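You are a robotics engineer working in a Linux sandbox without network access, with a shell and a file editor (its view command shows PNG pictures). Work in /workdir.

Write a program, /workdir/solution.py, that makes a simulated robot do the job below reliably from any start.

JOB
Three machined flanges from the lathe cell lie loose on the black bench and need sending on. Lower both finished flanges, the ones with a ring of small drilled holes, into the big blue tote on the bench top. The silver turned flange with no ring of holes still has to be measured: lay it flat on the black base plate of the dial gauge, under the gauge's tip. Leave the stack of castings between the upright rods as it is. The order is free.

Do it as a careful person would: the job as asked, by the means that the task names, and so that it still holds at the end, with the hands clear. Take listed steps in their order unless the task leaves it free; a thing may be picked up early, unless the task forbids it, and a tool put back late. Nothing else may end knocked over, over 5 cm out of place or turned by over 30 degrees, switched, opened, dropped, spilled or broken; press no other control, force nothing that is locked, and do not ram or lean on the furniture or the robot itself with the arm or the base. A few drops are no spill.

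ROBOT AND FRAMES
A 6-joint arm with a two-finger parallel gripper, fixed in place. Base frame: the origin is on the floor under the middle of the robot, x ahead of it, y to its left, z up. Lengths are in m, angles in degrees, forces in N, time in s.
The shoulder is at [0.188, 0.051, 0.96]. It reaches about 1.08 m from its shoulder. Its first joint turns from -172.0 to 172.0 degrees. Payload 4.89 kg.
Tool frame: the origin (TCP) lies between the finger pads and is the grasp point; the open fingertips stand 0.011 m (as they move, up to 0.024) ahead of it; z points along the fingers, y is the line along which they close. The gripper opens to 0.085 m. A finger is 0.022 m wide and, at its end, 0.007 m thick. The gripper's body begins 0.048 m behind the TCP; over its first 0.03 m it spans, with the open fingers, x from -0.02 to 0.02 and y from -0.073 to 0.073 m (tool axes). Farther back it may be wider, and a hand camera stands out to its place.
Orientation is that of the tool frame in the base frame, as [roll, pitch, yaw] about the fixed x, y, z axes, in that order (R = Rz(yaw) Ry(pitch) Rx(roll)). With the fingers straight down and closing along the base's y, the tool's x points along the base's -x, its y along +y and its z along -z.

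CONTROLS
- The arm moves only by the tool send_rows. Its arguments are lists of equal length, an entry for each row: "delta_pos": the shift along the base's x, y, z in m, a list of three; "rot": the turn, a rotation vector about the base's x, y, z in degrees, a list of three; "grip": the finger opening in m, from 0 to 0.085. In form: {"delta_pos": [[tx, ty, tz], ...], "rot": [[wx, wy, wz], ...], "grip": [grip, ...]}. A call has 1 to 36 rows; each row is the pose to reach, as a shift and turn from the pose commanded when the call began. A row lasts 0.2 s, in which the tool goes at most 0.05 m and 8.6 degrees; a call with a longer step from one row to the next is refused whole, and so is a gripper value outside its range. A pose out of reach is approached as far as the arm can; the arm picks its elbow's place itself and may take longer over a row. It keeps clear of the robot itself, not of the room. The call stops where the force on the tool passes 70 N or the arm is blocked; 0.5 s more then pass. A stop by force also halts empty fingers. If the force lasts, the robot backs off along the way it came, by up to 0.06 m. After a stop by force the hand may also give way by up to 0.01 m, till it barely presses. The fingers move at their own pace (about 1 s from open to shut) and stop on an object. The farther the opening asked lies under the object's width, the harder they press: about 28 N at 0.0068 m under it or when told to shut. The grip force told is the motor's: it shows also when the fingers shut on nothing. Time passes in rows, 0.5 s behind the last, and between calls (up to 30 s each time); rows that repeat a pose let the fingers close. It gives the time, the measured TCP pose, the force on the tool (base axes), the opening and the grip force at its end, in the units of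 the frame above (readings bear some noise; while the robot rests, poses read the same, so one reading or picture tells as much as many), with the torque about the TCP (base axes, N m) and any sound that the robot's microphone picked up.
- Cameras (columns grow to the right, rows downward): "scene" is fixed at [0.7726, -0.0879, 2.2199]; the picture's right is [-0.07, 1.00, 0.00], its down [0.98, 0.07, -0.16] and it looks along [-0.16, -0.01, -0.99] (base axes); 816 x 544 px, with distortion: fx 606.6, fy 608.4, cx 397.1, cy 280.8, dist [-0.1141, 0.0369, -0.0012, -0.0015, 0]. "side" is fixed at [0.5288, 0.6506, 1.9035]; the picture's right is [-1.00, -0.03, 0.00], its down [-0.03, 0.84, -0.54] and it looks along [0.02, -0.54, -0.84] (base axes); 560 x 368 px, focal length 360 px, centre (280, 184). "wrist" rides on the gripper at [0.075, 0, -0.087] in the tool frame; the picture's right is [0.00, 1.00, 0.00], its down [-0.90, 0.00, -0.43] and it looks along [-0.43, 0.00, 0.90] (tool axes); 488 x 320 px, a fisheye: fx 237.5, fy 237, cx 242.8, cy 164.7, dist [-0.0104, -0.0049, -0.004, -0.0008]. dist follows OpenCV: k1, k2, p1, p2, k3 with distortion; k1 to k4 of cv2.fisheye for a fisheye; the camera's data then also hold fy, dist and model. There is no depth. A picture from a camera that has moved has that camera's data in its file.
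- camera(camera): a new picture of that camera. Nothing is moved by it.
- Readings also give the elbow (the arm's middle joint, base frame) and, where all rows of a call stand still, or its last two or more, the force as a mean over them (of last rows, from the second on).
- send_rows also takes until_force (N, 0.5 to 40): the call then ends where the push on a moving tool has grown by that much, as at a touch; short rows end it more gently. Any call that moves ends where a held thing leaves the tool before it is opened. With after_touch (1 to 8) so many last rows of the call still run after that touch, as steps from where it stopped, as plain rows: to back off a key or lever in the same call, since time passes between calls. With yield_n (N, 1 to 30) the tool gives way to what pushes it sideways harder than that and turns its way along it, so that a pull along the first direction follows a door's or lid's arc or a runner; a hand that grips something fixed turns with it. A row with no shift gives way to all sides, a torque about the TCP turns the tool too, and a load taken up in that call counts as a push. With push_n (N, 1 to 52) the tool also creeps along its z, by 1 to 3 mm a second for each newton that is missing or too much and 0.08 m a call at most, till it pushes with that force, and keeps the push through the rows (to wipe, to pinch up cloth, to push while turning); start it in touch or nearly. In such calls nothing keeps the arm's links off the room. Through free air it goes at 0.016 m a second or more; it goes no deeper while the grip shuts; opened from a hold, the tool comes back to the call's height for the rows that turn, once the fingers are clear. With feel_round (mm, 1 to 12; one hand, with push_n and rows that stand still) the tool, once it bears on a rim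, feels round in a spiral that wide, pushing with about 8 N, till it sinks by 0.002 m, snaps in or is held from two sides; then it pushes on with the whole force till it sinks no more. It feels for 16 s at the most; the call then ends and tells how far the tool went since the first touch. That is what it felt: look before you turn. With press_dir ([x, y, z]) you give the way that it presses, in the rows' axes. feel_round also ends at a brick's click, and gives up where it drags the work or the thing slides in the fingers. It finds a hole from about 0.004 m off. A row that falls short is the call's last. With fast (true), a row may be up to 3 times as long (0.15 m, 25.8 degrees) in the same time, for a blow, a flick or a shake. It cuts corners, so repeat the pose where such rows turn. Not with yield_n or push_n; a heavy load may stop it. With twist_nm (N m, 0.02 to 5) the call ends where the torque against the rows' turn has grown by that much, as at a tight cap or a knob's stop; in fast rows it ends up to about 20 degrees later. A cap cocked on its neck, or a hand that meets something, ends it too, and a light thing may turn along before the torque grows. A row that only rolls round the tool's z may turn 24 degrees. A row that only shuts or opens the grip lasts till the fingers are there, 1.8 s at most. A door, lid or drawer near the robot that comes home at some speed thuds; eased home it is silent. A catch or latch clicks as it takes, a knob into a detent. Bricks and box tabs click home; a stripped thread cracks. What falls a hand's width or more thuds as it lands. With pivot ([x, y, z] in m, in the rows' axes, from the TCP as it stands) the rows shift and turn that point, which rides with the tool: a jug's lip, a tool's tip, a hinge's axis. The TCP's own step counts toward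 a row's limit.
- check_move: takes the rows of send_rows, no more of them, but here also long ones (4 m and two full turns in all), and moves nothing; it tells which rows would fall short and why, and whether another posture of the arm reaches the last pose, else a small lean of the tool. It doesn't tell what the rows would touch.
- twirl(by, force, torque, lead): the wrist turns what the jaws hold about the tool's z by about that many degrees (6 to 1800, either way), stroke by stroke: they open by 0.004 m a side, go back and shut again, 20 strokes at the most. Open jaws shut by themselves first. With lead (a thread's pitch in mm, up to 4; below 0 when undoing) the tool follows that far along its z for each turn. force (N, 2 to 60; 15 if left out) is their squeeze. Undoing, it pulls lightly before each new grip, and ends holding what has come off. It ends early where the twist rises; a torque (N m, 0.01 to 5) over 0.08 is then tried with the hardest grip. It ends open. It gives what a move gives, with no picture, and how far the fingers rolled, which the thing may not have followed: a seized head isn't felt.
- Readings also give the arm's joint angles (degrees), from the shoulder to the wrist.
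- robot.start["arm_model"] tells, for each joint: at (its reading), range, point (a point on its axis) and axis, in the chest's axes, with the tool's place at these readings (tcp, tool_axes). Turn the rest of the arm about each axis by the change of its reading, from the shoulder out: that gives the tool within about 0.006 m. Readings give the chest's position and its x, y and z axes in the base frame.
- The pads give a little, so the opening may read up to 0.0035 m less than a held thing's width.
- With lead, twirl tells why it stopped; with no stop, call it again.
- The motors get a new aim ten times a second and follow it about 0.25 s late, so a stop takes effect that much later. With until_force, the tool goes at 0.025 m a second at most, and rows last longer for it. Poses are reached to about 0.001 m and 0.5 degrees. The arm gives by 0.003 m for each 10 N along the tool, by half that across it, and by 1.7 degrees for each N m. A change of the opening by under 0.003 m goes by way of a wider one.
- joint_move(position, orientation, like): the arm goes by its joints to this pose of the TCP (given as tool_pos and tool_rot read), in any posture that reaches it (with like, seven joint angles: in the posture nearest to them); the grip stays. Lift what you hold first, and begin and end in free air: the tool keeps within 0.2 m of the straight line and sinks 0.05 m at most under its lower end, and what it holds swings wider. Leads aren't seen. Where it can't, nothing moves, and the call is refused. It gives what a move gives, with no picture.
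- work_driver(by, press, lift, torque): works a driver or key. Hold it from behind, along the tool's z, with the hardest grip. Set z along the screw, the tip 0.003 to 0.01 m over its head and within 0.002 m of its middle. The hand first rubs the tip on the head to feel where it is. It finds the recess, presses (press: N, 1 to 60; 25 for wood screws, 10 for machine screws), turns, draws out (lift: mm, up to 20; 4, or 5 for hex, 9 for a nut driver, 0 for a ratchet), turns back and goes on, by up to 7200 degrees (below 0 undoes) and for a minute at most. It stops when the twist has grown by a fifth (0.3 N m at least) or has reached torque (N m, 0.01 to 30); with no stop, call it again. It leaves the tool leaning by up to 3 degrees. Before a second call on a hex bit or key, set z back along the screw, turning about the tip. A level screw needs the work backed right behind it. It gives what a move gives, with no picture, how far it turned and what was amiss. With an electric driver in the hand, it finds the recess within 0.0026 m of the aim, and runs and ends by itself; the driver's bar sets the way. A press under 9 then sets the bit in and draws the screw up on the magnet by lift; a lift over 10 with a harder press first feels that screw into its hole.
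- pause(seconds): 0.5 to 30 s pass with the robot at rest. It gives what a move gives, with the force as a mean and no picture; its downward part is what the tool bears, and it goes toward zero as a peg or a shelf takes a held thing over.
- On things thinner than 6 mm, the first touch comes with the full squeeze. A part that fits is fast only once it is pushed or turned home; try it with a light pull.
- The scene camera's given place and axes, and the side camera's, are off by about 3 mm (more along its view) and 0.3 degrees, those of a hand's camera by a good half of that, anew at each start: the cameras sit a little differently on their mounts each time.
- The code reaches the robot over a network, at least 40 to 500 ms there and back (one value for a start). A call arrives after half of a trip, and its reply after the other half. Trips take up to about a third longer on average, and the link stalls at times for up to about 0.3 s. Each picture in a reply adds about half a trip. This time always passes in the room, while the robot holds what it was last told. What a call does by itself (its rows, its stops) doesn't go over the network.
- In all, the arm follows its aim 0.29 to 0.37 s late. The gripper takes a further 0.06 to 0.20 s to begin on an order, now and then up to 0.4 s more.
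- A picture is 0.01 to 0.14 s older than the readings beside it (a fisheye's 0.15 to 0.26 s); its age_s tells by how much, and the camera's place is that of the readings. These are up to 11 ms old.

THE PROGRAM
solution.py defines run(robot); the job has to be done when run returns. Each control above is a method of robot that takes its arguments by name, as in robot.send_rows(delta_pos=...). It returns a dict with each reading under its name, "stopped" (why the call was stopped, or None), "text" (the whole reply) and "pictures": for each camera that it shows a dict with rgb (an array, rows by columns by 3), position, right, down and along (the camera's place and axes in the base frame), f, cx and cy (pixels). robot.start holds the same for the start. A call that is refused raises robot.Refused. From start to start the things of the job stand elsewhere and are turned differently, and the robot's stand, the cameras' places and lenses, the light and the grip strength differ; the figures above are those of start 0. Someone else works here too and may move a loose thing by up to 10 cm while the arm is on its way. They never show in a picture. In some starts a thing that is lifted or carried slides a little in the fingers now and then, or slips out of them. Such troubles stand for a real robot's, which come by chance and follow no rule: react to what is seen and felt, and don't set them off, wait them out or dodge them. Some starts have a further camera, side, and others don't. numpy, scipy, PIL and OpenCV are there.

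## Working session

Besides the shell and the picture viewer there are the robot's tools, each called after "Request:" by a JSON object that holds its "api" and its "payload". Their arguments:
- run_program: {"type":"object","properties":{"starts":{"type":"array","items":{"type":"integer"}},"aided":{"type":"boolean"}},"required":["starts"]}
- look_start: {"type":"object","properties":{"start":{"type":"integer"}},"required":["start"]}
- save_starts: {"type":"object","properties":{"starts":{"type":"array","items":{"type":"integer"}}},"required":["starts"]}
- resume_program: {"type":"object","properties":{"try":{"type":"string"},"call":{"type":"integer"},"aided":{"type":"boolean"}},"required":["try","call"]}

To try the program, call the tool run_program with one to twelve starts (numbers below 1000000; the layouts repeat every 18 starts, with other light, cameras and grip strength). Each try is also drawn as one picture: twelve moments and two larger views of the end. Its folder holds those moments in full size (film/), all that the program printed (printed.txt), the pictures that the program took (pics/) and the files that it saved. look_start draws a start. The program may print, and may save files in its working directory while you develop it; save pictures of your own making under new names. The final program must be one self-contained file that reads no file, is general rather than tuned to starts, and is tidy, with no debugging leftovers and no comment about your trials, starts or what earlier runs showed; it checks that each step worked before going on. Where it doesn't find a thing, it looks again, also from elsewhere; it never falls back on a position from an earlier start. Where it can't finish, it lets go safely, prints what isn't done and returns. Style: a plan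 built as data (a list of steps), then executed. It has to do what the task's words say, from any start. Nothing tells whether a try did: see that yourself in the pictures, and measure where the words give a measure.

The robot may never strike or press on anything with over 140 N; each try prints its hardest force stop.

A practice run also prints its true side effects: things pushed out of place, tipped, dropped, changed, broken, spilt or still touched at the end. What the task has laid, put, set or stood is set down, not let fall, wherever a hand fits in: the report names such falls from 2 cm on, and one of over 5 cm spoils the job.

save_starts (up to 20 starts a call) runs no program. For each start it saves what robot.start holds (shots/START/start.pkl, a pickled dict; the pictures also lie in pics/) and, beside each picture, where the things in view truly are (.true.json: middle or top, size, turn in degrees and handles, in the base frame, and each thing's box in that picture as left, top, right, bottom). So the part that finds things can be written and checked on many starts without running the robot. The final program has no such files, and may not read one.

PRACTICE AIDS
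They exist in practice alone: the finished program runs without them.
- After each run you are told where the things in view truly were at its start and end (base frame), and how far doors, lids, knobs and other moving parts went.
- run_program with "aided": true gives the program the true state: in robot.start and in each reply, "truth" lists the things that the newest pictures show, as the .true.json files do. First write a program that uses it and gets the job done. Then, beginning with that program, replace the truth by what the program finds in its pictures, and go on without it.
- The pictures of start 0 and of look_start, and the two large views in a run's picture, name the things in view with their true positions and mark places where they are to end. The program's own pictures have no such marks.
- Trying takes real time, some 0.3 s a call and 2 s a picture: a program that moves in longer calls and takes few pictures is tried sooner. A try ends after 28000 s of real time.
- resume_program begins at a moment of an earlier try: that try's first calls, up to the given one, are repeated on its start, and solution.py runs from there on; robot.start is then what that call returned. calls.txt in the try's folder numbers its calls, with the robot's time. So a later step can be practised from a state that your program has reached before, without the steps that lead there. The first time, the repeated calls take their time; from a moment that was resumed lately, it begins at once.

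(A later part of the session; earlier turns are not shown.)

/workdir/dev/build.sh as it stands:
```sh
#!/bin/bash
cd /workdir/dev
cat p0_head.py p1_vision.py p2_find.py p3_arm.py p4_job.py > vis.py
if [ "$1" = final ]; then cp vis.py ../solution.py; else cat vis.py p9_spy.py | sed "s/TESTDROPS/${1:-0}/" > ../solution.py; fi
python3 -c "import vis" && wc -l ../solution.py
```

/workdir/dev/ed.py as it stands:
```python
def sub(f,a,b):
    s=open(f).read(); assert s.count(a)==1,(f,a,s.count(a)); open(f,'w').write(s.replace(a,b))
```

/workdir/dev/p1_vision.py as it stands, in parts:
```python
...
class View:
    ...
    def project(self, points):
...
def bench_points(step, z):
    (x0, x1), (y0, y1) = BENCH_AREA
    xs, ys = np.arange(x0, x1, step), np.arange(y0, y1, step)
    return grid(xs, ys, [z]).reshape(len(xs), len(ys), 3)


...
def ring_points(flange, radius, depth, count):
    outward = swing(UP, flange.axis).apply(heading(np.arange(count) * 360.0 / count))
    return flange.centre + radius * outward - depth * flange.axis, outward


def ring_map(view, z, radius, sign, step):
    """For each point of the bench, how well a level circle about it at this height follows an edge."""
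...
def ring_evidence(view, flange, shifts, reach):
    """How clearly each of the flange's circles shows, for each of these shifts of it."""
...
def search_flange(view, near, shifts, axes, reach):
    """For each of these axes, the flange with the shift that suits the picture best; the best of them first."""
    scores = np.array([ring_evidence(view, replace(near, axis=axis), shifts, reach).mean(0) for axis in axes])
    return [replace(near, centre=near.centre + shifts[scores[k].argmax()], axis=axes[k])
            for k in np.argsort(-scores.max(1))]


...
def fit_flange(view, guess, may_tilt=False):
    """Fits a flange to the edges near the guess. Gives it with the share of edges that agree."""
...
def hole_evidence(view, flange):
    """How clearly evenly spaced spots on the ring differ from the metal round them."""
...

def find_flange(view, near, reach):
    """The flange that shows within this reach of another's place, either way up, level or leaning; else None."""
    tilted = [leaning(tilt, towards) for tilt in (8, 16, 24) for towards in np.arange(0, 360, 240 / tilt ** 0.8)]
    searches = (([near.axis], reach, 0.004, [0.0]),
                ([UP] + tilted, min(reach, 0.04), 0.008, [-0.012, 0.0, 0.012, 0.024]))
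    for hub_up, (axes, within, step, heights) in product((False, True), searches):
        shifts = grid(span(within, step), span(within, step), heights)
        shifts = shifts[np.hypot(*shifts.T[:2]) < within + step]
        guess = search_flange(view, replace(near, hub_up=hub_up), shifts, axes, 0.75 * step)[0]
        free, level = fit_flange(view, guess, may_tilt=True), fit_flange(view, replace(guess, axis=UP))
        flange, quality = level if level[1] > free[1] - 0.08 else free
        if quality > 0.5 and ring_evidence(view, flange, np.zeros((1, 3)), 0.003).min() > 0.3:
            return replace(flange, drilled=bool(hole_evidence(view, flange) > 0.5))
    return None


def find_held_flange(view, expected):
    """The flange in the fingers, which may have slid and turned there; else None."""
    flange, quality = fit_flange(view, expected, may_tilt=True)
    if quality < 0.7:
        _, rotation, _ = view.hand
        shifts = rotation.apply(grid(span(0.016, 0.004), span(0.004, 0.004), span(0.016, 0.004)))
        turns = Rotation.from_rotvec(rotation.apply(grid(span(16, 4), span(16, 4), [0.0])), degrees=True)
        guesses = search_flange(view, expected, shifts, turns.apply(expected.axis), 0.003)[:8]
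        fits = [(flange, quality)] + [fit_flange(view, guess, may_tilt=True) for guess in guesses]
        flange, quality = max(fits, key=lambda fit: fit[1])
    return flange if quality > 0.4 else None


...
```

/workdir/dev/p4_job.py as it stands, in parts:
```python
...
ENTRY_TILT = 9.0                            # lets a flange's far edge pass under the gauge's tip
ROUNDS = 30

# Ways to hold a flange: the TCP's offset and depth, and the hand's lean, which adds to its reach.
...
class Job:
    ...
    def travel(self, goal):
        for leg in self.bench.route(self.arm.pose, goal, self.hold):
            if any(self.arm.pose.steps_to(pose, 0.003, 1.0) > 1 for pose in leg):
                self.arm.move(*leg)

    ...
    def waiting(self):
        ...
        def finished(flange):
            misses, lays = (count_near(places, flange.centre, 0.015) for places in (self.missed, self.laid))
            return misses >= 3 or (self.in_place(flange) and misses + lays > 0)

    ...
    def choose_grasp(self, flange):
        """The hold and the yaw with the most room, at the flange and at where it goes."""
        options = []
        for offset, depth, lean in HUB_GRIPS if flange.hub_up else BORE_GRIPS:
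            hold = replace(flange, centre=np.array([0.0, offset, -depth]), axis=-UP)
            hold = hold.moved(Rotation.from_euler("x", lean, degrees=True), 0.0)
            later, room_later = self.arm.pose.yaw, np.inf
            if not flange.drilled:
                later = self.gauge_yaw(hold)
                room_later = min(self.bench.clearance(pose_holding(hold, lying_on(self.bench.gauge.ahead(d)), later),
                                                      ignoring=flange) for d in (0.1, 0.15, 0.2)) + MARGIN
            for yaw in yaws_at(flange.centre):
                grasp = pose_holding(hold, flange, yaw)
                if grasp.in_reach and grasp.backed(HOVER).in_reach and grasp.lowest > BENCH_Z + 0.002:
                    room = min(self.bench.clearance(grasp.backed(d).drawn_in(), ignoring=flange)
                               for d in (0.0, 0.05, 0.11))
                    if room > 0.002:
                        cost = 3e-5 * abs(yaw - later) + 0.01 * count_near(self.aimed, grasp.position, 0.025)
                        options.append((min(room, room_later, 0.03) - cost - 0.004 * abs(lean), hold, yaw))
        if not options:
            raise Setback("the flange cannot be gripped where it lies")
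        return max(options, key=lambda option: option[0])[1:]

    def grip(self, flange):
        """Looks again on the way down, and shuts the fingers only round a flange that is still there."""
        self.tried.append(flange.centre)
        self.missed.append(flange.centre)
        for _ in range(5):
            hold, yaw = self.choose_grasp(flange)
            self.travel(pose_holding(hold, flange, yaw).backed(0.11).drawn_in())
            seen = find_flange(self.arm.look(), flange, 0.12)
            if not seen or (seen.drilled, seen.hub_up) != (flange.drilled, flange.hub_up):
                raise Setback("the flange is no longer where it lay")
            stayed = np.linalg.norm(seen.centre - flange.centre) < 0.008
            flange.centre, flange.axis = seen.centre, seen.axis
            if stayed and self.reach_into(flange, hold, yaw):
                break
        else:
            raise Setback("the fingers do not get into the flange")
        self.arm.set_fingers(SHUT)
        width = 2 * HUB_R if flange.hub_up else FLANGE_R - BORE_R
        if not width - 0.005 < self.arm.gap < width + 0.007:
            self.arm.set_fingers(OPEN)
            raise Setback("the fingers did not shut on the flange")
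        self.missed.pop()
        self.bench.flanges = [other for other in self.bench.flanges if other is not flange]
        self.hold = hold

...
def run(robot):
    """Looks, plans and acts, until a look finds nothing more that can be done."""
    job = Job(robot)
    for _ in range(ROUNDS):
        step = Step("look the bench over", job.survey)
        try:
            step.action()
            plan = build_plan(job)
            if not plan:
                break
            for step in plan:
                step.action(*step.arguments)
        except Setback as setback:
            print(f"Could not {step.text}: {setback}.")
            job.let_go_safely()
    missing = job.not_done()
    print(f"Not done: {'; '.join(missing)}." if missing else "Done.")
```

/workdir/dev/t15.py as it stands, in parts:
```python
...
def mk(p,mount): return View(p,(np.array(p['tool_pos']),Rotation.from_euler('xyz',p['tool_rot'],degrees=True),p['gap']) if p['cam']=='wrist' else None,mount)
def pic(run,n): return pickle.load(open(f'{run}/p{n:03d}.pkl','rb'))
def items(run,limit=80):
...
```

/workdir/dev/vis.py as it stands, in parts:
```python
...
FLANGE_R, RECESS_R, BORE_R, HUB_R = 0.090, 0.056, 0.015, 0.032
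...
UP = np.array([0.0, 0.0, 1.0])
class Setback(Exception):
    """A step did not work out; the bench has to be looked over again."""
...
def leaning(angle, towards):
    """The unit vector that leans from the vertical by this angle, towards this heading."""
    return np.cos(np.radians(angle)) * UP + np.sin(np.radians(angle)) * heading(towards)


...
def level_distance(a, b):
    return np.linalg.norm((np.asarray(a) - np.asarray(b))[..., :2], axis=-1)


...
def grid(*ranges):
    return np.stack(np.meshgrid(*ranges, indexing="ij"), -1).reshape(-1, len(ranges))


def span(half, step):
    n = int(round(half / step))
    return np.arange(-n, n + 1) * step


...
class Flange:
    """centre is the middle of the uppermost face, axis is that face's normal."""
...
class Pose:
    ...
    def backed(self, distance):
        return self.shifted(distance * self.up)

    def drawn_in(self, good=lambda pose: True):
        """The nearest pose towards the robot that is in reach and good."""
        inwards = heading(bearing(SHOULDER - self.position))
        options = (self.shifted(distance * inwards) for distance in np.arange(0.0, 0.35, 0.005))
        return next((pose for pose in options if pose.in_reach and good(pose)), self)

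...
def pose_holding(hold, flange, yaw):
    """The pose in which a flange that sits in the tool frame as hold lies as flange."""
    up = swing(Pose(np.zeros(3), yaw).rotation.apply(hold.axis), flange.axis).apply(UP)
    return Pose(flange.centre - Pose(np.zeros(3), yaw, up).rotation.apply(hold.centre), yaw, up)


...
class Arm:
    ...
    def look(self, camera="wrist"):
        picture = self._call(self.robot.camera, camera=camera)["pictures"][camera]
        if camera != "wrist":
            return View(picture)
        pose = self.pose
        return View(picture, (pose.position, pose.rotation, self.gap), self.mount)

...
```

```bash
cd /workdir/dev; cat > t21.py <<'E'
from t15 import *
ims=[]
for run,n,c,u in (('012_start210',38,[498,-343,882],0),('012_start213',40,[686,-617,882],0),('014_start221',92,[1109,259,885],1)):
    run='/workdir/runs/'+run
    its={it['n']:it for it in items(run,200)}
    p=pic(run,n); v=mk(p,its[n]['mount'])
    f,q=fit_flange(v,Flange(np.array(c)/1e3,hub_up=bool(u))); print(q,ring_evidence(v,f,np.zeros((1,3)),0.003)[:,0],its[n]['fits'])
    im=np.asarray(p['rgb']).copy()
    for radius,depth,sign in f.rings:
        for P in v.project(ring_points(f,radius,depth,24)[0]): cv2.circle(im,tuple(P.round().astype(int)),1,(255,255,0),-1)
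    ims.append(im)
cv2.imwrite('/workdir/dev/m.png',np.hstack(ims)[...,::-1])
E
python3 t21.py
```

```text
0.8717948717948718 [1.         0.95557902] [(array([ 0.4764, -0.3193,  0.9245]), 1.1, 0.232), (array([ 0.4766, -0.3196,  0.923 ]), 0.0, 0.215), (array([ 0.4982, -0.3433,  0.8822]), 0.4, 0.88), (array([ 0.4981, -0.3294,  0.906 ]), 0.0, 0.256)]
0.8 [1.         0.87962108] [(array([ 0.6892, -0.5518,  0.9317]), 4.5, 0.159), (array([ 0.694, -0.556,  0.922]), 0.0, 0.0), (array([ 0.6868, -0.6167,  0.8786]), 5.8, 0.563), (array([ 0.674, -0.58 ,  0.934]), 0.0, 0.0)]
0.5113122171945701 [0.33269267 1.        ] [(array([1.076, 0.278, 0.882]), 0.0, 0.0), (array([1.076, 0.278, 0.882]), 0.0, 0.0), (array([1.0606, 0.2653, 0.899 ]), 17.7, 0.237), (array([1.064, 0.266, 0.894]), 0.0, 0.0), (array([1.0734, 0.2849, 0.8899]), 2.9, 0.412), (array([1.0742, 0.2856, 0.8876]), 0.0, 0.338), (array([1.0702, 0.2818, 0.8892]), 16.6, 0.429), (array([1.0749, 0.2857, 0.8868]), 0.0, 0.296)]
```

View /workdir/dev/m.png

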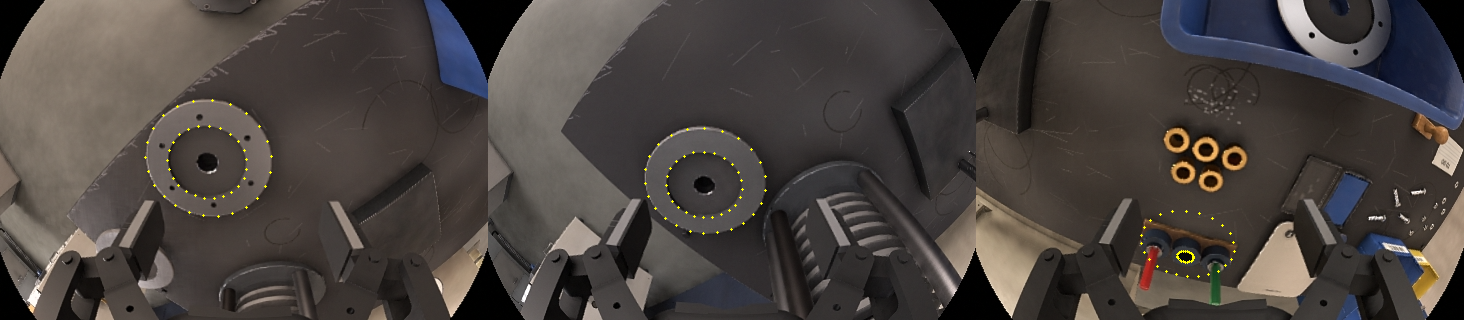

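```bash
cd /workdir/dev; cat > t24.py <<'E'
import sys,glob,numpy as np
from multiprocessing import Pool
from t15 import *
def job(run):
    out=[]
    for it in items(run,200):
        if it['mount'] is None: continue
        w=it['where']
        if not(w in('grip','release') or 'find_flanges' in w): continue
        c,t,q=max(it['fits'][-2:],key=lambda f:f[2])
        if q<0.45: continue
        v=mk(pic(run,it['n']),it['mount'])
        f=find_flange(v,Flange(c),0.02)
        if f: out.append((run[-12:],it['n'],w[:12],f.hub_up,round(f.tilt),round(fit_flange(v,f,f.tilt>0)[1],2),*ring_evidence(v,f,np.zeros((1,3)),0.003)[:,0].round(2)))
    return out
if __name__=='__main__':
    runs=sorted(r for g in sys.argv[1:] for r in glob.glob(g) if glob.glob(r+'/p001.pkl'))
    with Pool(2) as P: o=sum(P.map(job,runs),[])
    print(len(o))
    for k in (5,6,7):
        print(k); [print('  ',*x) for x in sorted(o,key=lambda x:x[k])[:9]]
    print('U'); [print('  ',*x) for x in o if x[3]]
E
export OMP_NUM_THREADS=1; time timeout 560 python3 t24.py '/workdir/runs/00[89]_*' '/workdir/runs/01*'
```

```text
1021
5
   011_start202 136 survey>find_ False 10 0.56 0.53 1.0
   009_start133 39 grip False 0 0.61 0.89 0.59
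   012_start210 137 survey>find_ True 15 0.61 0.74 0.6
   012_start206 42 grip False 0 0.67 1.0 1.0
   012_start206 108 grip False 0 0.67 1.0 1.0
   012_start206 13 grip False 0 0.68 1.0 1.0
   012_start206 27 grip False 0 0.68 1.0 1.0
   012_start206 12 survey>find_ False 0 0.7 0.9 0.99
   014_start219 77 grip False 0 0.7 1.0 0.84
6
   011_start202 136 survey>find_ False 10 0.56 0.53 1.0
   012_start210 137 survey>find_ True 15 0.61 0.74 0.6
   009_start114 12 survey>find_ False 0 0.84 0.78 0.93
   009_start114 37 survey>find_ False 0 0.85 0.78 0.91
   015_start237 93 survey>find_ False 0 0.9 0.78 0.97
   011_start203 62 release False 0 0.84 0.79 1.0
   011_start204 68 survey>find_ True 0 0.86 0.79 1.0
   015_start237 71 survey>find_ False 0 0.87 0.79 0.94
   015_start237 82 survey>find_ False 0 0.9 0.79 0.96
7
   009_start133 39 grip False 0 0.61 0.89 0.59
   012_start210 137 survey>find_ True 15 0.61 0.74 0.6
   012_start213 56 grip False 0 0.91 1.0 0.75
   009_start139 50 grip False 0 0.94 1.0 0.8
   009_start141 35 grip False 0 0.92 1.0 0.82
   012_start211 50 grip False 1 0.87 1.0 0.82
   014_start219 77 grip False 0 0.7 1.0 0.84
   009_start133 40 grip False 0 0.86 1.0 0.86
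   014_start216 80 grip False 1 0.76 1.0 0.86
U
   011_start204 28 survey>find_ True 0 1.0 1.0 1.0
   011_start204 30 grip True 0 0.98 1.0 1.0
   011_start204 40 release True 0 0.87 1.0 1.0
   011_start204 54 survey>find_ True 0 0.98 1.0 1.0
   011_start204 68 survey>find_ True 0 0.86 0.79 1.0
   011_start204 82 survey>find_ True 0 0.89 0.87 1.0
   011_start204 112 survey>find_ True 0 0.99 1.0 1.0
   012_start210 137 survey>find_ True 15 0.61 0.74 0.6
real	0m53.115s
user	1m35.465s
sys	0m1.182s
```

```bash
cd /workdir/dev; cat > t21.py <<'E'
from t15 import *
ims=[]
for run,n in (('011_start202',136),('012_start210',137),('009_start133',39)):
    run='/workdir/runs/'+run
    it={it['n']:it for it in items(run,200)}[n]
    p=pic(run,n); v=mk(p,it['mount'])
    c,t,q=max(it['fits'][-2:],key=lambda f:f[2])
    f=find_flange(v,Flange(c),0.02); print(f)
    im=np.asarray(p['rgb']).copy()
    for radius,depth,sign in f.rings:
        for P in v.project(ring_points(f,radius,depth,24)[0]): cv2.circle(im,tuple(P.round().astype(int)),1,(255,255,0),-1)
    ims.append(im)
cv2.imwrite('/workdir/dev/m.png',np.hstack(ims)[...,::-1])
E
python3 t21.py
```

```text
Flange(centre=array([ 0.75734663, -0.14693612,  0.90537104]), axis=array([-0.07870999,  0.1472018 ,  0.98596976]), drilled=False, hub_up=False)
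Flange(centre=array([ 0.93768387, -0.53129094,  0.95121906]), axis=array([0.25740044, 0.05132916, 0.96494058]), drilled=False, hub_up=True)
Flange(centre=array([ 0.61149912, -0.42620715,  0.88161385]), axis=array([0., 0., 1.]), drilled=True, hub_up=False)
```

View /workdir/dev/m.png

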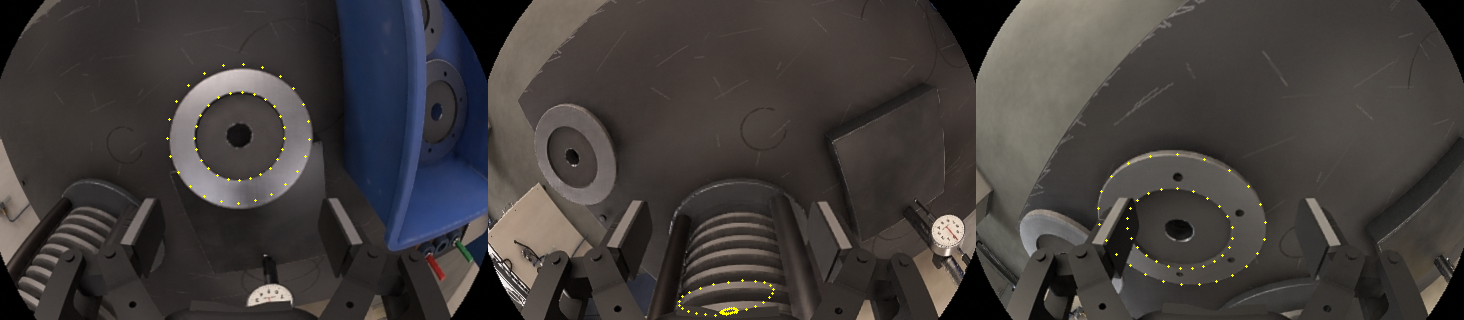

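```bash
cd /workdir/dev; python3 - <<'E'
from ed import sub
s=open('p1_vision.py').read()
a=s.index('def find_flange('); b=s.index('def find_held_flange(')
s=s[:a]+'''def fit_near(view, near, reach):
    """The best fit within this reach of a flange's place, level or leaning, if there is a good one."""
    tilted = [leaning(tilt, towards) for tilt in (8, 16, 24) for towards in np.arange(0, 360, 240 / tilt ** 0.8)]
    searches = (([near.axis], reach, 0.004, [0.0]),
                ([UP] + tilted, min(reach, 0.04), 0.008, [-0.012, 0.0, 0.012, 0.024]))
    found, best = None, 0.5
    for axes, within, step, heights in searches:
        shifts = grid(span(within, step), span(within, step), heights)
        shifts = shifts[np.hypot(*shifts.T[:2]) < within + step]
        for guess in search_flange(view, near, shifts, axes, 0.75 * step)[:4]:
            free, level = fit_flange(view, guess, may_tilt=True), fit_flange(view, replace(guess, axis=UP))
            flange, quality = level if level[1] > free[1] - 0.08 else free
            margin = 0.05 if found else 0.0
            if quality > best + margin and ring_evidence(view, flange, np.zeros((1, 3)), 0.003).min() > 0.45:
                found, best = flange, quality
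        if best > 0.75:
            break
    return found


def find_flange(view, near, reach):
    """The flange that shows within this reach of another's place, either way up; else None."""
    flange = fit_near(view, replace(near, hub_up=False), reach) or fit_near(view, replace(near, hub_up=True), reach)
    return flange and replace(flange, drilled=bool(hole_evidence(view, flange) > 0.5))


'''+s[b:]
open('p1_vision.py','w').write(s)

sub('p4_job.py','''            self.travel(pose_holding(hold, flange, yaw).backed(0.11).drawn_in())
            seen = find_flange(self.arm.look(), flange, 0.12)
            if not seen or (seen.drilled, seen.hub_up) != (flange.drilled, flange.hub_up):
                raise Setback("the flange is no longer where it lay")
''','''            grasp = pose_holding(hold, flange, yaw)
            self.travel(grasp.backed(0.11).drawn_in())
            seen = find_flange(self.arm.look(), flange, 0.12)
            if not seen or (seen.drilled, seen.hub_up) != (flange.drilled, flange.hub_up):
                self.aimed.append(grasp.position)
                raise Setback("the flange is not seen where it lay")
''')
sub('p4_job.py','misses >= 3 or','misses >= MOST_MISSES or')
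sub('p4_job.py','ROUNDS = 30\n','MOST_ROUNDS, MOST_MISSES = 30, 5\n')
sub('p4_job.py','range(ROUNDS)','range(MOST_ROUNDS)')
E
./build.sh 0; export OMP_NUM_THREADS=1; time timeout 570 python3 t23.py '/workdir/runs/009_*' '/workdir/runs/01*'
```

```text
1334 ../solution.py
012_start210 38 survey>find_flanges> None ([498.0, -343.0, 882.0], 1, 'D')
012_start213 40 survey>find_flanges> ([685.0, -611.0, 896.0], 4, '') ([686.0, -617.0, 882.0], 1, '')
015_start237 63 grip None ([586.0, -621.0, 883.0], 0, '')
015_start237 74 grip None ([586.0, -621.0, 883.0], 0, '')
015_start237 85 grip None ([587.0, -621.0, 882.0], 0, '')
[422. 811.]
real	3m19.261s
user	6m2.767s
sys	0m16.002s
```

```bash
cd /workdir/dev; cat > t25.py <<'E'
from t15 import *
run='/workdir/runs/015_start237'
mount=[it['mount'] for it in items(run,200)][-1]
P=bench_points(0.002,0.882); m=level_distance(P,[0.586,-0.621,0])<0.008
for n in (75,76,77,78,79):
    p=pic(run,n); v=mk(p,mount if p['cam']=='wrist' else None)
    a=ring_map(v,0.882,FLANGE_R,1,0.002); b=ring_map(v,0.882,RECESS_R,-1,0.002)
    print(n,p['cam'],a[m].max().round(2),b[m].max().round(2),np.minimum(a,b)[m].max().round(2))
E
python3 t25.py
```

```text
75 wrist 0.36 0.07 0.07
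76 wrist 0.59 0.28 0.28
77 wrist 0.47 0.78 0.47
78 scene 0.89 0.92 0.89
79 side 0.35 0.69 0.34
```

Request:
{"api": "run_program", "payload": {"starts": [300,301,302,303,304,305,306,307,308,309,310,311]}}

```text
start 300: the program ran to its end; ended at 303 s after 136 calls; force stops 0; side effects: none; picture: runs/016_start300/film.png
truly, at the start (base frame, m): drilled flange middle [0.543, -0.108, 0.866], turned 132.0 degrees; finished parts box middle [0.554, 0.284, 0.94], turned 72.0 degrees; drilled flange middle [0.499, -0.343, 0.866], turned -93.0 degrees; turned flange middle [0.572, -0.624, 0.866], turned 9.0 degrees; gauge table top [0.825, -0.15, 0.89], turned -90.0 degrees
truly, at the end (base frame, m): drilled flange middle [0.562, 0.19, 0.87], turned 143.0 degrees; finished parts box middle [0.554, 0.284, 0.94], turned 72.0 degrees; drilled flange middle [0.546, 0.377, 0.87], turned 84.0 degrees; turned flange middle [0.826, -0.153, 0.906], turned 9.0 degrees; gauge table top [0.825, -0.15, 0.89], turned -90.0 degrees; gauge plunger middle [0.897, -0.15, 1.054], slid to 0.002 (shut 0.0, open 0.018); gauge needle middle [0.883, -0.159, 1.021], turned to 71.0 degrees (shut -5.0, open 660.0); dial gauge middle [0.855, -0.15, 0.98], turned -90.0 degrees; cast flange middle [0.86, -0.465, 1.089], turned 44.0 degrees; cast flange middle [0.86, -0.465, 1.115], turned 90.0 degrees; cast flange middle [0.86, -0.466, 1.063], turned -23.0 degrees; cast flange middle [0.86, -0.465, 1.037], turned -90.0 degrees; cast flange middle [0.86, -0.466, 1.141], turned 157.0 degrees; cast flange middle [0.859, -0.465, 1.011], turned -136.0 degrees; cast flange middle [0.86, -0.465, 1.167], turned -136.0 degrees; cast flange middle [0.86, -0.466,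 0.985], turned 157.0 degrees
truly, parts that move: gauge plunger slides from 0 (shut) to 18 (open) mm: -0 at the start, -0 to 3.5 on the way, 2 at the end; gauge needle turns from -5 (shut) to 660 (open) degrees: -0 at the start, -0 to 71 on the way, 71 at the end
Done.

start 301: the program ran to its end; ended at 291 s after 127 calls; force stops 0; side effects: none; picture: runs/016_start301/film.png
truly, at the start (base frame, m): drilled flange middle [0.615, -0.073, 0.866], turned 97.0 degrees; finished parts box middle [0.669, 0.253, 0.94], turned -92.0 degrees; drilled flange middle [0.601, -0.299, 0.866], turned 103.0 degrees; turned flange middle [0.7, -0.548, 0.866], turned 6.0 degrees; gauge table top [0.875, -0.1, 0.89], turned -90.0 degrees
truly, at the end (base frame, m): drilled flange middle [0.708, 0.338, 0.87], turned 86.0 degrees; finished parts box middle [0.669, 0.253, 0.94], turned -92.0 degrees; drilled flange middle [0.629, 0.167, 0.87], turned 97.0 degrees; turned flange middle [0.876, -0.102, 0.906], turned 6.0 degrees; gauge table top [0.875, -0.1, 0.89], turned -90.0 degrees; bronze bush middle [0.95, 0.291, 0.864], turned -50.0 degrees; bronze bush middle [0.95, 0.333, 0.864], turned -70.0 degrees; bronze bush middle [0.95, 0.375, 0.864], turned -90.0 degrees; gauge plunger middle [0.947, -0.1, 1.054], slid to 0.002 (shut 0.0, open 0.018); gauge needle middle [0.933, -0.109, 1.021], turned to 71.0 degrees (shut -5.0, open 660.0); bronze bush middle [0.995, 0.313, 0.864], turned -10.0 degrees; bronze bush middle [0.995, 0.355, 0.864], turned -30.0 degrees; dial gauge middle [0.905, -0.1, 0.98], turned -90.0 degrees
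truly, parts that move: gauge plunger slides from 0 (shut) to 18 (open) mm: -0 at the start, -0 to 4.9 on the way, 2 at the end; gauge needle turns from -5 (shut) to 660 (open) degrees: -0 at the start, -0 to 71 on the way, 71 at the end; parts scale tare button slides from 0 (shut) to 2 (open) mm: -0 at the start, -0 to -0 on the way, -0 at the end
Done.

start 302: the program ran to its end; ended at 330 s after 131 calls; force stops 0; side effects: none; picture: runs/016_start302/film.png
truly, at the start (base frame, m): drilled flange middle [0.63, -0.135, 0.866], turned -90.0 degrees; finished parts box middle [0.61, 0.152, 0.94], turned -90.0 degrees; drilled flange middle [0.588, -0.355, 0.866], turned -84.0 degrees; turned flange middle [0.67, -0.58, 0.866], turned 91.0 degrees; gauge table top [0.925, -0.15, 0.89], turned -90.0 degrees
truly, at the end (base frame, m): drilled flange middle [0.647, 0.238, 0.87], turned -103.0 degrees; finished parts box middle [0.61, 0.152, 0.94], turned -90.0 degrees; drilled flange middle [0.574, 0.065, 0.87], turned -95.0 degrees; turned flange middle [0.926, -0.15, 0.906], turned 95.0 degrees; gauge table top [0.925, -0.15, 0.89], turned -90.0 degrees; bronze bush middle [1.0, 0.241, 0.864], turned -50.0 degrees; bronze bush middle [1.0, 0.283, 0.864], turned -70.0 degrees; bronze bush middle [1.0, 0.325, 0.864], turned -90.0 degrees
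truly, parts that move: gauge plunger slides from 0 (shut) to 18 (open) mm: -0 at the start, -0 to 5.5 on the way, 2 at the end; gauge needle turns from -5 (shut) to 660 (open) degrees: -0 at the start, -0 to 71 on the way, 71 at the end
Done.

start 303: the program ran to its end; ended at 624 s after 233 calls; force stops 0; side effects: none; picture: runs/016_start303/film.png
truly, at the start (base frame, m): drilled flange middle [0.612, -0.147, 0.866], turned -174.0 degrees; finished parts box middle [0.649, 0.137, 0.94], turned 3.0 degrees; drilled flange middle [0.554, -0.375, 0.866], turned 165.0 degrees; turned flange middle [0.688, -0.618, 0.866], turned -11.0 degrees; gauge table top [0.875, -0.2, 0.89], turned -90.0 degrees
truly, at the end (base frame, m): drilled flange middle [0.565, 0.094, 0.87], turned -178.0 degrees; finished parts box middle [0.649, 0.137, 0.94], turned 3.0 degrees; drilled flange middle [0.735, 0.176, 0.87], turned -91.0 degrees; turned flange middle [0.876, -0.202, 0.906], turned -12.0 degrees; gauge table top [0.875, -0.2, 0.89], turned -90.0 degrees; gauge plunger middle [0.947, -0.2, 1.054], slid to 0.002 (shut 0.0, open 0.018); gauge needle middle [0.933, -0.209, 1.021], turned to 71.0 degrees (shut -5.0, open 660.0); dial gauge middle [0.905, -0.2, 0.98], turned -90.0 degrees; cast flange middle [0.91, -0.515, 1.089], turned 44.0 degrees; cast flange middle [0.91, -0.515, 1.115], turned 90.0 degrees; cast flange middle [0.91, -0.516, 1.063], turned -23.0 degrees; cast flange middle [0.91, -0.515, 1.037], turned -90.0 degrees; cast flange middle [0.91, -0.516, 1.141], turned 157.0 degrees; cast flange middle [0.91, -0.515, 1.011], turned -136.0 degrees; cast flange middle [0.91, -0.515, 1.167], turned -136.0 degrees; cast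 flange middle [0.911, -0.516, 0.985], turned 157.0 degrees
truly, parts that move: gauge plunger slides from 0 (shut) to 18 (open) mm: -0 at the start, -0 to 5.6 on the way, 2 at the end; gauge needle turns from -5 (shut) to 660 (open) degrees: -0 at the start, -0 to 71 on the way, 71 at the end
Could not carry a drilled flange into the tote: the flange slipped out of the fingers.
Could not lift the plain flange: the flange slipped out of the fingers.
Could not carry the plain flange to the gauge: the flange slipped out of the fingers.
Done.

start 304: the program ran to its end; ended at 528 s after 198 calls; force stops 0; side effects: none; picture: runs/016_start304/film.png
truly, at the start (base frame, m): drilled flange middle [0.58, -0.135, 0.866], turned -90.0 degrees; finished parts box middle [0.654, 0.242, 0.94], turned 130.0 degrees; drilled flange middle [0.58, -0.32, 0.866], turned -90.0 degrees; turned flange middle [0.544, -0.581, 0.866], turned -122.0 degrees; gauge table top [0.875, -0.15, 0.89], turned -90.0 degrees
truly, at the end (base frame, m): drilled flange middle [0.681, 0.152, 0.87], turned -87.0 degrees; finished parts box middle [0.654, 0.242, 0.94], turned 130.0 degrees; drilled flange middle [0.627, 0.332, 0.87], turned 88.0 degrees; turned flange middle [0.876, -0.152, 0.906], turned -120.0 degrees; gauge table top [0.875, -0.15, 0.89], turned -90.0 degrees; gauge plunger middle [0.947, -0.15, 1.054], slid to 0.002 (shut 0.0, open 0.018); gauge needle middle [0.933, -0.159, 1.021], turned to 71.0 degrees (shut -5.0, open 660.0); dial gauge middle [0.905, -0.15, 0.98], turned -90.0 degrees; cast flange middle [0.91, -0.465, 1.089], turned 44.0 degrees; cast flange middle [0.91, -0.465, 1.115], turned 90.0 degrees; cast flange middle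 [0.91, -0.466, 1.063], turned -23.0 degrees; cast flange middle [0.91, -0.465, 1.037], turned -90.0 degrees; cast flange middle [0.91, -0.466, 1.141], turned 157.0 degrees; cast flange middle [0.909, -0.465, 1.011], turned -136.0 degrees; cast flange middle [0.91, -0.465, 1.167], turned -136.0 degrees; cast flange middle [0.91, -0.466, 0.985], turned 157.0 degrees
truly, parts that move: gauge plunger slides from 0 (shut) to 18 (open) mm: -0 at the start, -0 to 5.5 on the way, 2 at the end; gauge needle turns from -5 (shut) to 660 (open) degrees: -0 at the start, -0 to 71 on the way, 71 at the end; parts scale tare button slides from 0 (shut) to 2 (open) mm: -0 at the start, -0 to -0 on the way, -0 at the end
Could not lift a drilled flange: the flange slipped out of the fingers.
Could not carry a drilled flange into the tote: a move fell short: stopped in row 10: the held thing left the tool; the commanded pose is now the measured one.
Done.

start 305: the program ran to its end; ended at 314 s after 128 calls; force stops 0; side effects: none; picture: runs/016_start305/film.png
truly, at the start (base frame, m): drilled flange middle [0.58, -0.085, 0.866], turned -90.0 degrees; finished parts box middle [0.56, 0.202, 0.94], turned -90.0 degrees; drilled flange middle [0.587, -0.291, 0.866], turned -91.0 degrees; turned flange middle [0.637, -0.536, 0.866], turned -117.0 degrees; gauge table top [0.875, -0.1, 0.89], turned -90.0 degrees
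truly, at the end (base frame, m): drilled flange middle [0.598, 0.288, 0.87], turned -89.0 degrees; finished parts box middle [0.56, 0.202, 0.94], turned -90.0 degrees; drilled flange middle [0.524, 0.114, 0.87], turned -111.0 degrees; turned flange middle [0.874, -0.101, 0.906], turned -115.0 degrees; gauge table top [0.875, -0.1, 0.89], turned -90.0 degrees; gauge plunger middle [0.947, -0.1, 1.054], slid to 0.002 (shut 0.0, open 0.018); gauge needle middle [0.933, -0.109, 1.021], turned to 71.0 degrees (shut -5.0, open 660.0); dial gauge middle [0.905, -0.1, 0.98], turned -90.0 degrees; cast flange middle [0.91, -0.415, 1.089], turned 44.0 degrees; cast flange middle [0.91, -0.415, 1.115], turned 90.0 degrees; cast flange middle [0.91, -0.416, 1.063], turned -23.0 degrees; cast flange middle [0.91, -0.415, 1.037], turned -90.0 degrees; cast flange middle [0.91, -0.416, 1.141], turned 157.0 degrees; cast flange middle [0.909, -0.415, 1.011], turned -136.0 degrees; cast flange middle [0.91, -0.415, 1.167], turned -136.0 degrees; cast flange middle [0.91, -0.416, 0.985], turned 157.0 degrees
truly, parts that move: gauge plunger slides from 0 (shut) to 18 (open) mm: -0 at the start, -0 to 5.4 on the way, 2 at the end; gauge needle turns from -5 (shut) to 660 (open) degrees: -0 at the start, -0 to 71 on the way, 71 at the end
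Done.

start 306: the program ran to its end; ended at 326 s after 133 calls; force stops 0; side effects: none; picture: runs/016_start306/film.png
truly, at the start (base frame, m): drilled flange middle [0.58, -0.185, 0.866], turned -90.0 degrees; finished parts box middle [0.585, 0.256, 0.94], turned 78.0 degrees; drilled flange middle [0.58, -0.37, 0.866], turned -90.0 degrees; turned flange middle [0.67, -0.64, 0.866], turned 85.0 degrees; gauge table top [0.875, -0.2, 0.89], turned -90.0 degrees
truly, at the end (base frame, m): drilled flange middle [0.602, 0.163, 0.87], turned -86.0 degrees; finished parts box middle [0.585, 0.256, 0.94], turned 78.0 degrees; drilled flange middle [0.568, 0.35, 0.87], turned 170.0 degrees; turned flange middle [0.877, -0.202, 0.906], turned 81.0 degrees; gauge table top [0.875, -0.2, 0.89], turned -90.0 degrees; bronze bush middle [0.95, 0.191, 0.864], turned -50.0 degrees; bronze bush middle [0.95, 0.233, 0.864], turned -70.0 degrees; bronze bush middle [0.95, 0.275, 0.864], turned -90.0 degrees
truly, parts that move: gauge plunger slides from 0 (shut) to 18 (open) mm: -0 at the start, -0 to 4.4 on the way, 2 at the end; gauge needle turns from -5 (shut) to 660 (open) degrees: -0 at the start, -0 to 71 on the way, 71 at the end
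Done.

start 307: the program ran to its end; ended at 784 s after 307 calls; force stops 0; side effects: none; picture: runs/016_start307/film.png
truly, at the start (base frame, m): drilled flange middle [0.58, -0.185, 0.866], turned -90.0 degrees; finished parts box middle [0.685, 0.169, 0.94], turned 92.0 degrees; drilled flange middle [0.58, -0.37, 0.866], turned -90.0 degrees; turned flange middle [0.634, -0.608, 0.866], turned 126.0 degrees; gauge table top [0.875, -0.2, 0.89], turned -90.0 degrees
truly, at the end (base frame, m): drilled flange middle [0.714, 0.264, 0.87], turned -79.0 degrees; finished parts box middle [0.685, 0.169, 0.94], turned 92.0 degrees; drilled flange middle [0.651, 0.08, 0.87], turned -98.0 degrees; turned flange middle [0.876, -0.201, 0.906], turned 95.0 degrees; gauge table top [0.875, -0.2, 0.89], turned -90.0 degrees; bronze bush middle [0.95, 0.233, 0.864], turned -70.0 degrees; bronze bush middle [0.95, 0.275, 0.864], turned -90.0 degrees; bronze bush middle [0.95, 0.191, 0.864], turned -50.0 degrees; bronze bush middle [0.995, 0.255, 0.864], turned -30.0 degrees; bronze bush middle [0.995, 0.213, 0.864], turned -10.0 degrees; rubber stamp middle [0.77, 0.6, 0.889], turned -90.0 degrees; ink pad middle [0.968, 0.46, 0.858], turned 180.0 degrees
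truly, parts that move: gauge plunger slides from 0 (shut) to 18 (open) mm: -0 at the start, -0 to 3.5 on the way, 2 at the end; gauge needle turns from -5 (shut) to 660 (open) degrees: -0 at the start, -0 to 71 on the way, 71 at the end
Could not lift a drilled flange: the flange slipped out of the fingers.
Could not carry a drilled flange into the tote: the flange is not properly in the fingers.
Could not lift a drilled flange: the flange slipped out of the fingers.
Could not lift a drilled flange: the flange slipped out of the fingers.
Could not lift the plain flange: the flange slipped out of the fingers.
Done.

start 308: the program ran to its end; ended at 440 s after 173 calls; force stops 0; side effects: none; picture: runs/016_start308/film.png
truly, at the start (base frame, m): drilled flange middle [0.529, -0.049, 0.866], turned -3.0 degrees; finished parts box middle [0.654, 0.283, 0.94], turned 82.0 degrees; drilled flange middle [0.58, -0.27, 0.866], turned -90.0 degrees; turned flange middle [0.545, -0.519, 0.866], turned 65.0 degrees; gauge table top [0.875, -0.1, 0.89], turned -90.0 degrees
truly, at the end (base frame, m): drilled flange middle [0.702, 0.365, 0.87], turned -18.0 degrees; finished parts box middle [0.654, 0.283, 0.94], turned 82.0 degrees; drilled flange middle [0.605, 0.202, 0.87], turned -100.0 degrees; turned flange middle [0.875, -0.102, 0.906], turned 64.0 degrees; gauge table top [0.875, -0.1, 0.89], turned -90.0 degrees; gauge plunger middle [0.947, -0.1, 1.054], slid to 0.002 (shut 0.0, open 0.018); gauge needle middle [0.933, -0.109, 1.021], turned to 71.0 degrees (shut -5.0, open 660.0); dial gauge middle [0.905, -0.1, 0.98], turned -90.0 degrees; cast flange middle [0.91, -0.415, 1.089], turned 44.0 degrees; cast flange middle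 [0.91, -0.415, 1.115], turned 90.0 degrees; cast flange middle [0.91, -0.416, 1.063], turned -23.0 degrees; cast flange middle [0.91, -0.415, 1.037], turned -90.0 degrees; cast flange middle [0.91, -0.416, 1.141], turned 157.0 degrees; cast flange middle [0.909, -0.415, 1.011], turned -136.0 degrees; cast flange middle [0.91, -0.415, 1.167], turned -136.0 degrees; cast flange middle [0.91, -0.416, 0.985], turned 157.0 degrees
truly, parts that move: gauge plunger slides from 0 (shut) to 18 (open) mm: -0 at the start, -0 to 4.4 on the way, 2 at the end; gauge needle turns from -5 (shut) to 660 (open) degrees: -0 at the start, -0 to 71 on the way, 71 at the end
Could not carry a drilled flange into the tote: the flange slipped out of the fingers.
Done.

start 309: the program ran to its end; ended at 318 s after 129 calls; force stops 0; side effects: none; picture: runs/016_start309/film.png
truly, at the start (base frame, m): drilled flange middle [0.63, -0.135, 0.866], turned -90.0 degrees; finished parts box middle [0.7, 0.3, 0.94], turned -139.0 degrees; drilled flange middle [0.716, -0.357, 0.866], turned 13.0 degrees; turned flange middle [0.59, -0.62, 0.866], turned -101.0 degrees; gauge table top [0.925, -0.15, 0.89], turned -90.0 degrees
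truly, at the end (base frame, m): drilled flange middle [0.659, 0.216, 0.87], turned -84.0 degrees; finished parts box middle [0.7, 0.3, 0.94], turned -139.0 degrees; drilled flange middle [0.741, 0.385, 0.87], turned 162.0 degrees; turned flange middle [0.925, -0.152, 0.906], turned -102.0 degrees; gauge table top [0.925, -0.15, 0.89], turned -90.0 degrees; gauge plunger middle [0.997, -0.15, 1.054], slid to 0.002 (shut 0.0, open 0.018); gauge needle middle [0.983, -0.159, 1.021], turned to 71.0 degrees (shut -5.0, open 660.0); dial gauge middle [0.955, -0.15, 0.98], turned -90.0 degrees; cast flange middle [0.96, -0.465, 1.089], turned 44.0 degrees; cast flange middle [0.96, -0.465, 1.115], turned 90.0 degrees; cast flange middle [0.96, -0.466, 1.063], turned -23.0 degrees; cast flange middle [0.96, -0.465, 1.037], turned -90.0 degrees; cast flange middle [0.96, -0.466, 1.141], turned 157.0 degrees; cast flange middle [0.96, -0.465, 1.011], turned -136.0 degrees; cast flange middle [0.96, -0.465, 1.167], turned -136.0 degrees; cast flange middle [0.961, -0.466, 0.985], turned 157.0 degrees
truly, parts that move: gauge plunger slides from 0 (shut) to 18 (open) mm: -0 at the start, -0 to 5 on the way, 2 at the end; gauge needle turns from -5 (shut) to 660 (open) degrees: -0 at the start, -0 to 71 on the way, 71 at the end; parts scale tare button slides from 0 (shut) to 2 (open) mm: -0 at the start, -0 to -0 on the way, -0 at the end
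Done.

start 310: the program ran to its end; ended at 333 s after 133 calls; force stops 0; side effects: none; picture: runs/016_start310/film.png
truly, at the start (base frame, m): drilled flange middle [0.551, -0.135, 0.866], turned 0.0 degrees; finished parts box middle [0.691, 0.153, 0.94], turned 175.0 degrees; drilled flange middle [0.58, -0.332, 0.866], turned -3.0 degrees; turned flange middle [0.659, -0.603, 0.866], turned 96.0 degrees; gauge table top [0.875, -0.15, 0.89], turned -90.0 degrees
truly, at the end (base frame, m): drilled flange middle [0.781, 0.183, 0.87], turned 4.0 degrees; finished parts box middle [0.691, 0.153, 0.94], turned 175.0 degrees; drilled flange middle [0.601, 0.124, 0.87], turned -7.0 degrees; turned flange middle [0.876, -0.152, 0.906], turned 98.0 degrees; gauge table top [0.875, -0.15, 0.89], turned -90.0 degrees; bronze bush middle [0.95, 0.241, 0.864], turned -50.0 degrees; bronze bush middle [0.95, 0.283, 0.864], turned -70.0 degrees; bronze bush middle [0.95, 0.325, 0.864], turned -90.0 degrees; bronze bush middle [0.995, 0.263, 0.864], turned -10.0 degrees; bronze bush middle [0.995, 0.305, 0.864], turned -30.0 degrees; gauge plunger middle [0.947, -0.15, 1.054], slid to 0.002 (shut 0.0, open 0.018); gauge needle middle [0.933, -0.159, 1.021], turned to 71.0 degrees (shut -5.0, open 660.0); dial gauge middle [0.905, -0.15, 0.98], turned -90.0 degrees
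truly, parts that move: gauge plunger slides from 0 (shut) to 18 (open) mm: -0 at the start, -0 to 4.3 on the way, 2 at the end; gauge needle turns from -5 (shut) to 660 (open) degrees: -0 at the start, -0 to 71 on the way, 71 at the end
Done.

start 311: the program ran to its end; ended at 318 s after 129 calls; force stops 0; side effects: none; picture: runs/016_start311/film.png
truly, at the start (base frame, m): drilled flange middle [0.53, -0.185, 0.866], turned -90.0 degrees; finished parts box middle [0.561, 0.279, 0.94], turned 11.0 degrees; drilled flange middle [0.528, -0.38, 0.866], turned -2.0 degrees; turned flange middle [0.531, -0.657, 0.866], turned -81.0 degrees; gauge table top [0.825, -0.2, 0.89], turned -90.0 degrees
truly, at the end (base frame, m): drilled flange middle [0.483, 0.225, 0.87], turned -101.0 degrees; finished parts box middle [0.561, 0.279, 0.94], turned 11.0 degrees; drilled flange middle [0.64, 0.33, 0.87], turned 149.0 degrees; turned flange middle [0.825, -0.202, 0.906], turned -75.0 degrees; gauge table top [0.825, -0.2, 0.89], turned -90.0 degrees; gauge plunger middle [0.897, -0.2, 1.054], slid to 0.002 (shut 0.0, open 0.018); gauge needle middle [0.883, -0.209, 1.021], turned to 71.0 degrees (shut -5.0, open 660.0); dial gauge middle [0.855, -0.2, 0.98], turned -90.0 degrees; cast flange middle [0.86, -0.515, 1.089], turned 44.0 degrees; cast flange middle [0.86, -0.515, 1.115], turned 90.0 degrees; cast flange middle [0.86, -0.516, 1.063], turned -23.0 degrees; cast flange middle [0.86, -0.515, 1.037], turned -90.0 degrees; cast flange middle [0.86, -0.516, 1.141], turned 157.0 degrees; cast flange middle [0.859, -0.515, 1.011], turned -136.0 degrees; cast flange middle [0.86, -0.515, 1.167], turned -136.0 degrees; cast flange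 middle [0.86, -0.516, 0.985], turned 157.0 degrees
truly, parts that move: gauge plunger slides from 0 (shut) to 18 (open) mm: -0 at the start, -0 to 5.5 on the way, 2 at the end; gauge needle turns from -5 (shut) to 660 (open) degrees: -0 at the start, -0 to 71 on the way, 71 at the end; parts scale tare button slides from 0 (shut) to 2 (open) mm: -0 at the start, -0 to -0 on the way, -0 at the end
Done.
```

```bash
cd /workdir/runs; grep -n "not properly" -B22 -A12 016_start307/log.txt | cut -c1-190; echo; grep -n "SETBACK a move" -B7 -A8 016_start304/log.txt | cut -c1-190
```

```text
185-    fit_flange -> (F([667.2, 126.0, 1091.4] t7.7 D), 0.792) [0.0s]
186-    fit_flange -> (F([667.2, 126.0, 1091.4] t7.7 D), 0.786) [0.0s]
187-    fit_flange -> (F([667.2, 126.0, 1091.4] t7.7 D), 0.786) [0.0s]
188-    fit_flange -> (F([667.2, 126.0, 1091.4] t7.7 D), 0.786) [0.0s]
189-    fit_flange -> (F([667.2, 126.0, 1091.4] t7.7 D), 0.792) [0.0s]
190-    hold [-1.8, -50.8, -1.1] [-1.1, -8.4]
191-#104 pic 43 scene carry_to_tote 
192-#105 pic 44 side carry_to_tote 
193-    fit_tote -> (T([680.7, 166.8] -88.5), 0.950) [0.1s]
194-    spot_tote -> (0.338, T([1095.0, 650.0] 87.0)) [0.8s]
195-    fit_tote -> (T([1095.0, 650.0] 87.0), 0.000) [0.0s]
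196-#106 265.4 carry_to_tote>ease_to n21g [0.7078, 0.1556, 1.0041] [-174.1, 0.8, 125.0] e[-0.0, 0.9, 71.7] F[0.7, 0.2, -0.6] gap 0.0632 1.6 stopped in row 12: the force on the tool changed b
197-#107 pic 45 wrist carry_to_tote>ease_to>back_off>measure_hold 
198-    fit_flange -> (F([667.5, 125.3, 1010.4] t2.6 D), 0.000) [0.1s]
199-    fit_flange -> (F([679.5, 116.7, 1021.3] t12.9 D), 0.133) [0.1s]
200-    fit_flange -> (F([678.9, 118.9, 1026.1] t8.6 D), 0.000) [0.1s]
201-    fit_flange -> (F([678.9, 118.9, 1026.1] t8.3 D), 0.000) [0.1s]
202-    fit_flange -> (F([670.2, 127.0, 1002.1] t15.8 D), 0.000) [0.1s]
203-    fit_flange -> (F([671.0, 128.4, 1002.9] t19.1 D), 0.130) [0.1s]
204-    fit_flange -> (F([668.7, 126.5, 1026.4] t15.7 D), 0.000) [0.1s]
205-    fit_flange -> (F([669.4, 131.7, 1021.9] t15.5 D), 0.000) [0.0s]
206-    fit_flange -> (F([672.0, 128.7, 1025.9] t7.5 D), 0.000) [0.0s]
207:SETBACK the flange is not properly in the fingers
208-#109 271.0 let_go_safely>withdraw n9 [0.7119, 0.1588, 1.0616] [-174.8, 0.8, 124.9] e[0.5, -0.3, -0.0] F[-0.4, -0.4, -1.3] gap 0.0 16.7 
209-#110 273.4 let_go_safely>withdraw n2 [0.7119, 0.1588, 1.0615] [-174.8, 0.8, 124.9] e[0.0, 0.0, -0.1] F[-0.4, -0.4, 0.5] gap 0.0852 0.1 
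210-#111 276.3 survey>look_from>travel n10 [0.7114, 0.1593, 1.2492] [-174.8, 0.8, 124.9] e[-0.5, 0.5, -0.8] F[0.2, 0.8, -1.0] gap 0.0852 0.2 
211-#112 280.1 survey>look_from>travel n15 [0.5006, 0.2497, 1.2506] [-179.8, 14.8, -179.9] e[0.6, -0.3, 0.6] F[-0.4, -0.2, 0.2] gap 0.0852 0.1 
212-#113 pic 46 wrist survey>look_from 
213-#114 284.1 survey>look_from>travel n14 [0.5001, -0.0997, 1.2504] [-179.9, 15.3, -179.9] e[0.1, 0.3, -0.2] F[-0.6, -0.1, 0.6] gap 0.0852 0.1 
214-#115 pic 47 wrist survey>look_from 
215-#116 288.0 survey>look_from>travel n14 [0.4993, -0.4496, 1.2504] [179.7, 14.9, 179.7] e[-0.7, 0.4, 0.0] F[-0.6, 0.1, 0.6] gap 0.0852 0.1 
216-#117 pic 48 wrist survey>look_from 
217-#118 pic 49 scene survey 
218-#119 pic 50 side survey 
219-    spot_tote -> (0.546, T([680.0, 165.0] -90.0)) [0.8s]

169-#97 260.9 lift n8 [0.5488, -0.3434, 0.9221] [-179.9, 0.3, 126.9] e[0.1, 0.5, -0.9] F[-0.1, -0.3, -6.2] gap 0.0788 40.6 
170-#98 pic 40 wrist lift>measure_hold 
171-    fit_flange -> (F([590.0, -312.9, 936.4] t0.6 D), 0.943) [0.0s]
172-    hold [-0.4, 51.2, -14.4] [-0.2, 0.5]
173-    choose_tote_spot -> (F([627.0, 332.1, 886.0] t0.0), 48.680) [0.1s]
174-#99 264.7 carry_to_tote>travel n10 [0.5485, -0.3437, 1.0907] [179.9, 0.0, 126.6] e[-0.3, -0.3, 0.5] F[-0.1, 0.4, -6.2] gap 0.0788 39.9 
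175-#100 267.4 carry_to_tote>travel n21 [0.5988, -0.1116, 1.0895] [-179.9, -0.1, 166.5] e[-79.9, -364.4, -0.7] F[0.9, -0.1, 0.5] gap 0.0174 0.7 stopped in row 10: the held thing left the too
176:SETBACK a move fell short: stopped in row 10: the held thing left the tool; the commanded pose is now the measured one
177-#102 272.2 let_go_safely>withdraw n10 [0.5975, -0.1167, 1.1501] [-179.8, -0.1, 165.6] e[-0.1, -0.2, -0.1] F[-0.1, -0.3, -0.2] gap 0.0 30.0 
178-#103 274.9 let_go_safely>withdraw n2 [0.5975, -0.1167, 1.1501] [-179.8, -0.1, 165.6] e[0.0, 0.0, 0.0] F[-0.1, 0.2, -0.1] gap 0.0853 0.1 
179-#104 277.5 survey>look_from>travel n8 [0.5981, -0.1166, 1.2501] [-179.8, -0.1, 165.6] e[0.6, 0.1, 0.1] F[-0.2, 0.5, -0.7] gap 0.0853 0.1 
180-#105 281.5 survey>look_from>travel n15 [0.4997, 0.2509, 1.2494] [180.0, 15.2, 179.9] e[-0.3, 0.9, -0.6] F[-1.0, 0.2, 0.6] gap 0.0853 0.1 
181-#106 pic 41 wrist survey>look_from 
182-#107 285.8 survey>look_from>travel n14 [0.5003, -0.1002, 1.2501] [179.8, 14.8, 180.0] e[0.3, -0.2, 0.1] F[0.2, 1.2, -0.3] gap 0.0853 0.1 
183-#108 pic 42 wrist survey>look_from 
184-#109 290.2 survey>look_from>travel n14 [0.5, -0.4497, 1.2501] [-179.9, 14.9, -179.8] e[0.0, 0.3, 0.0] F[0.5, -0.4, -0.3] gap 0.0853 0.1 
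```

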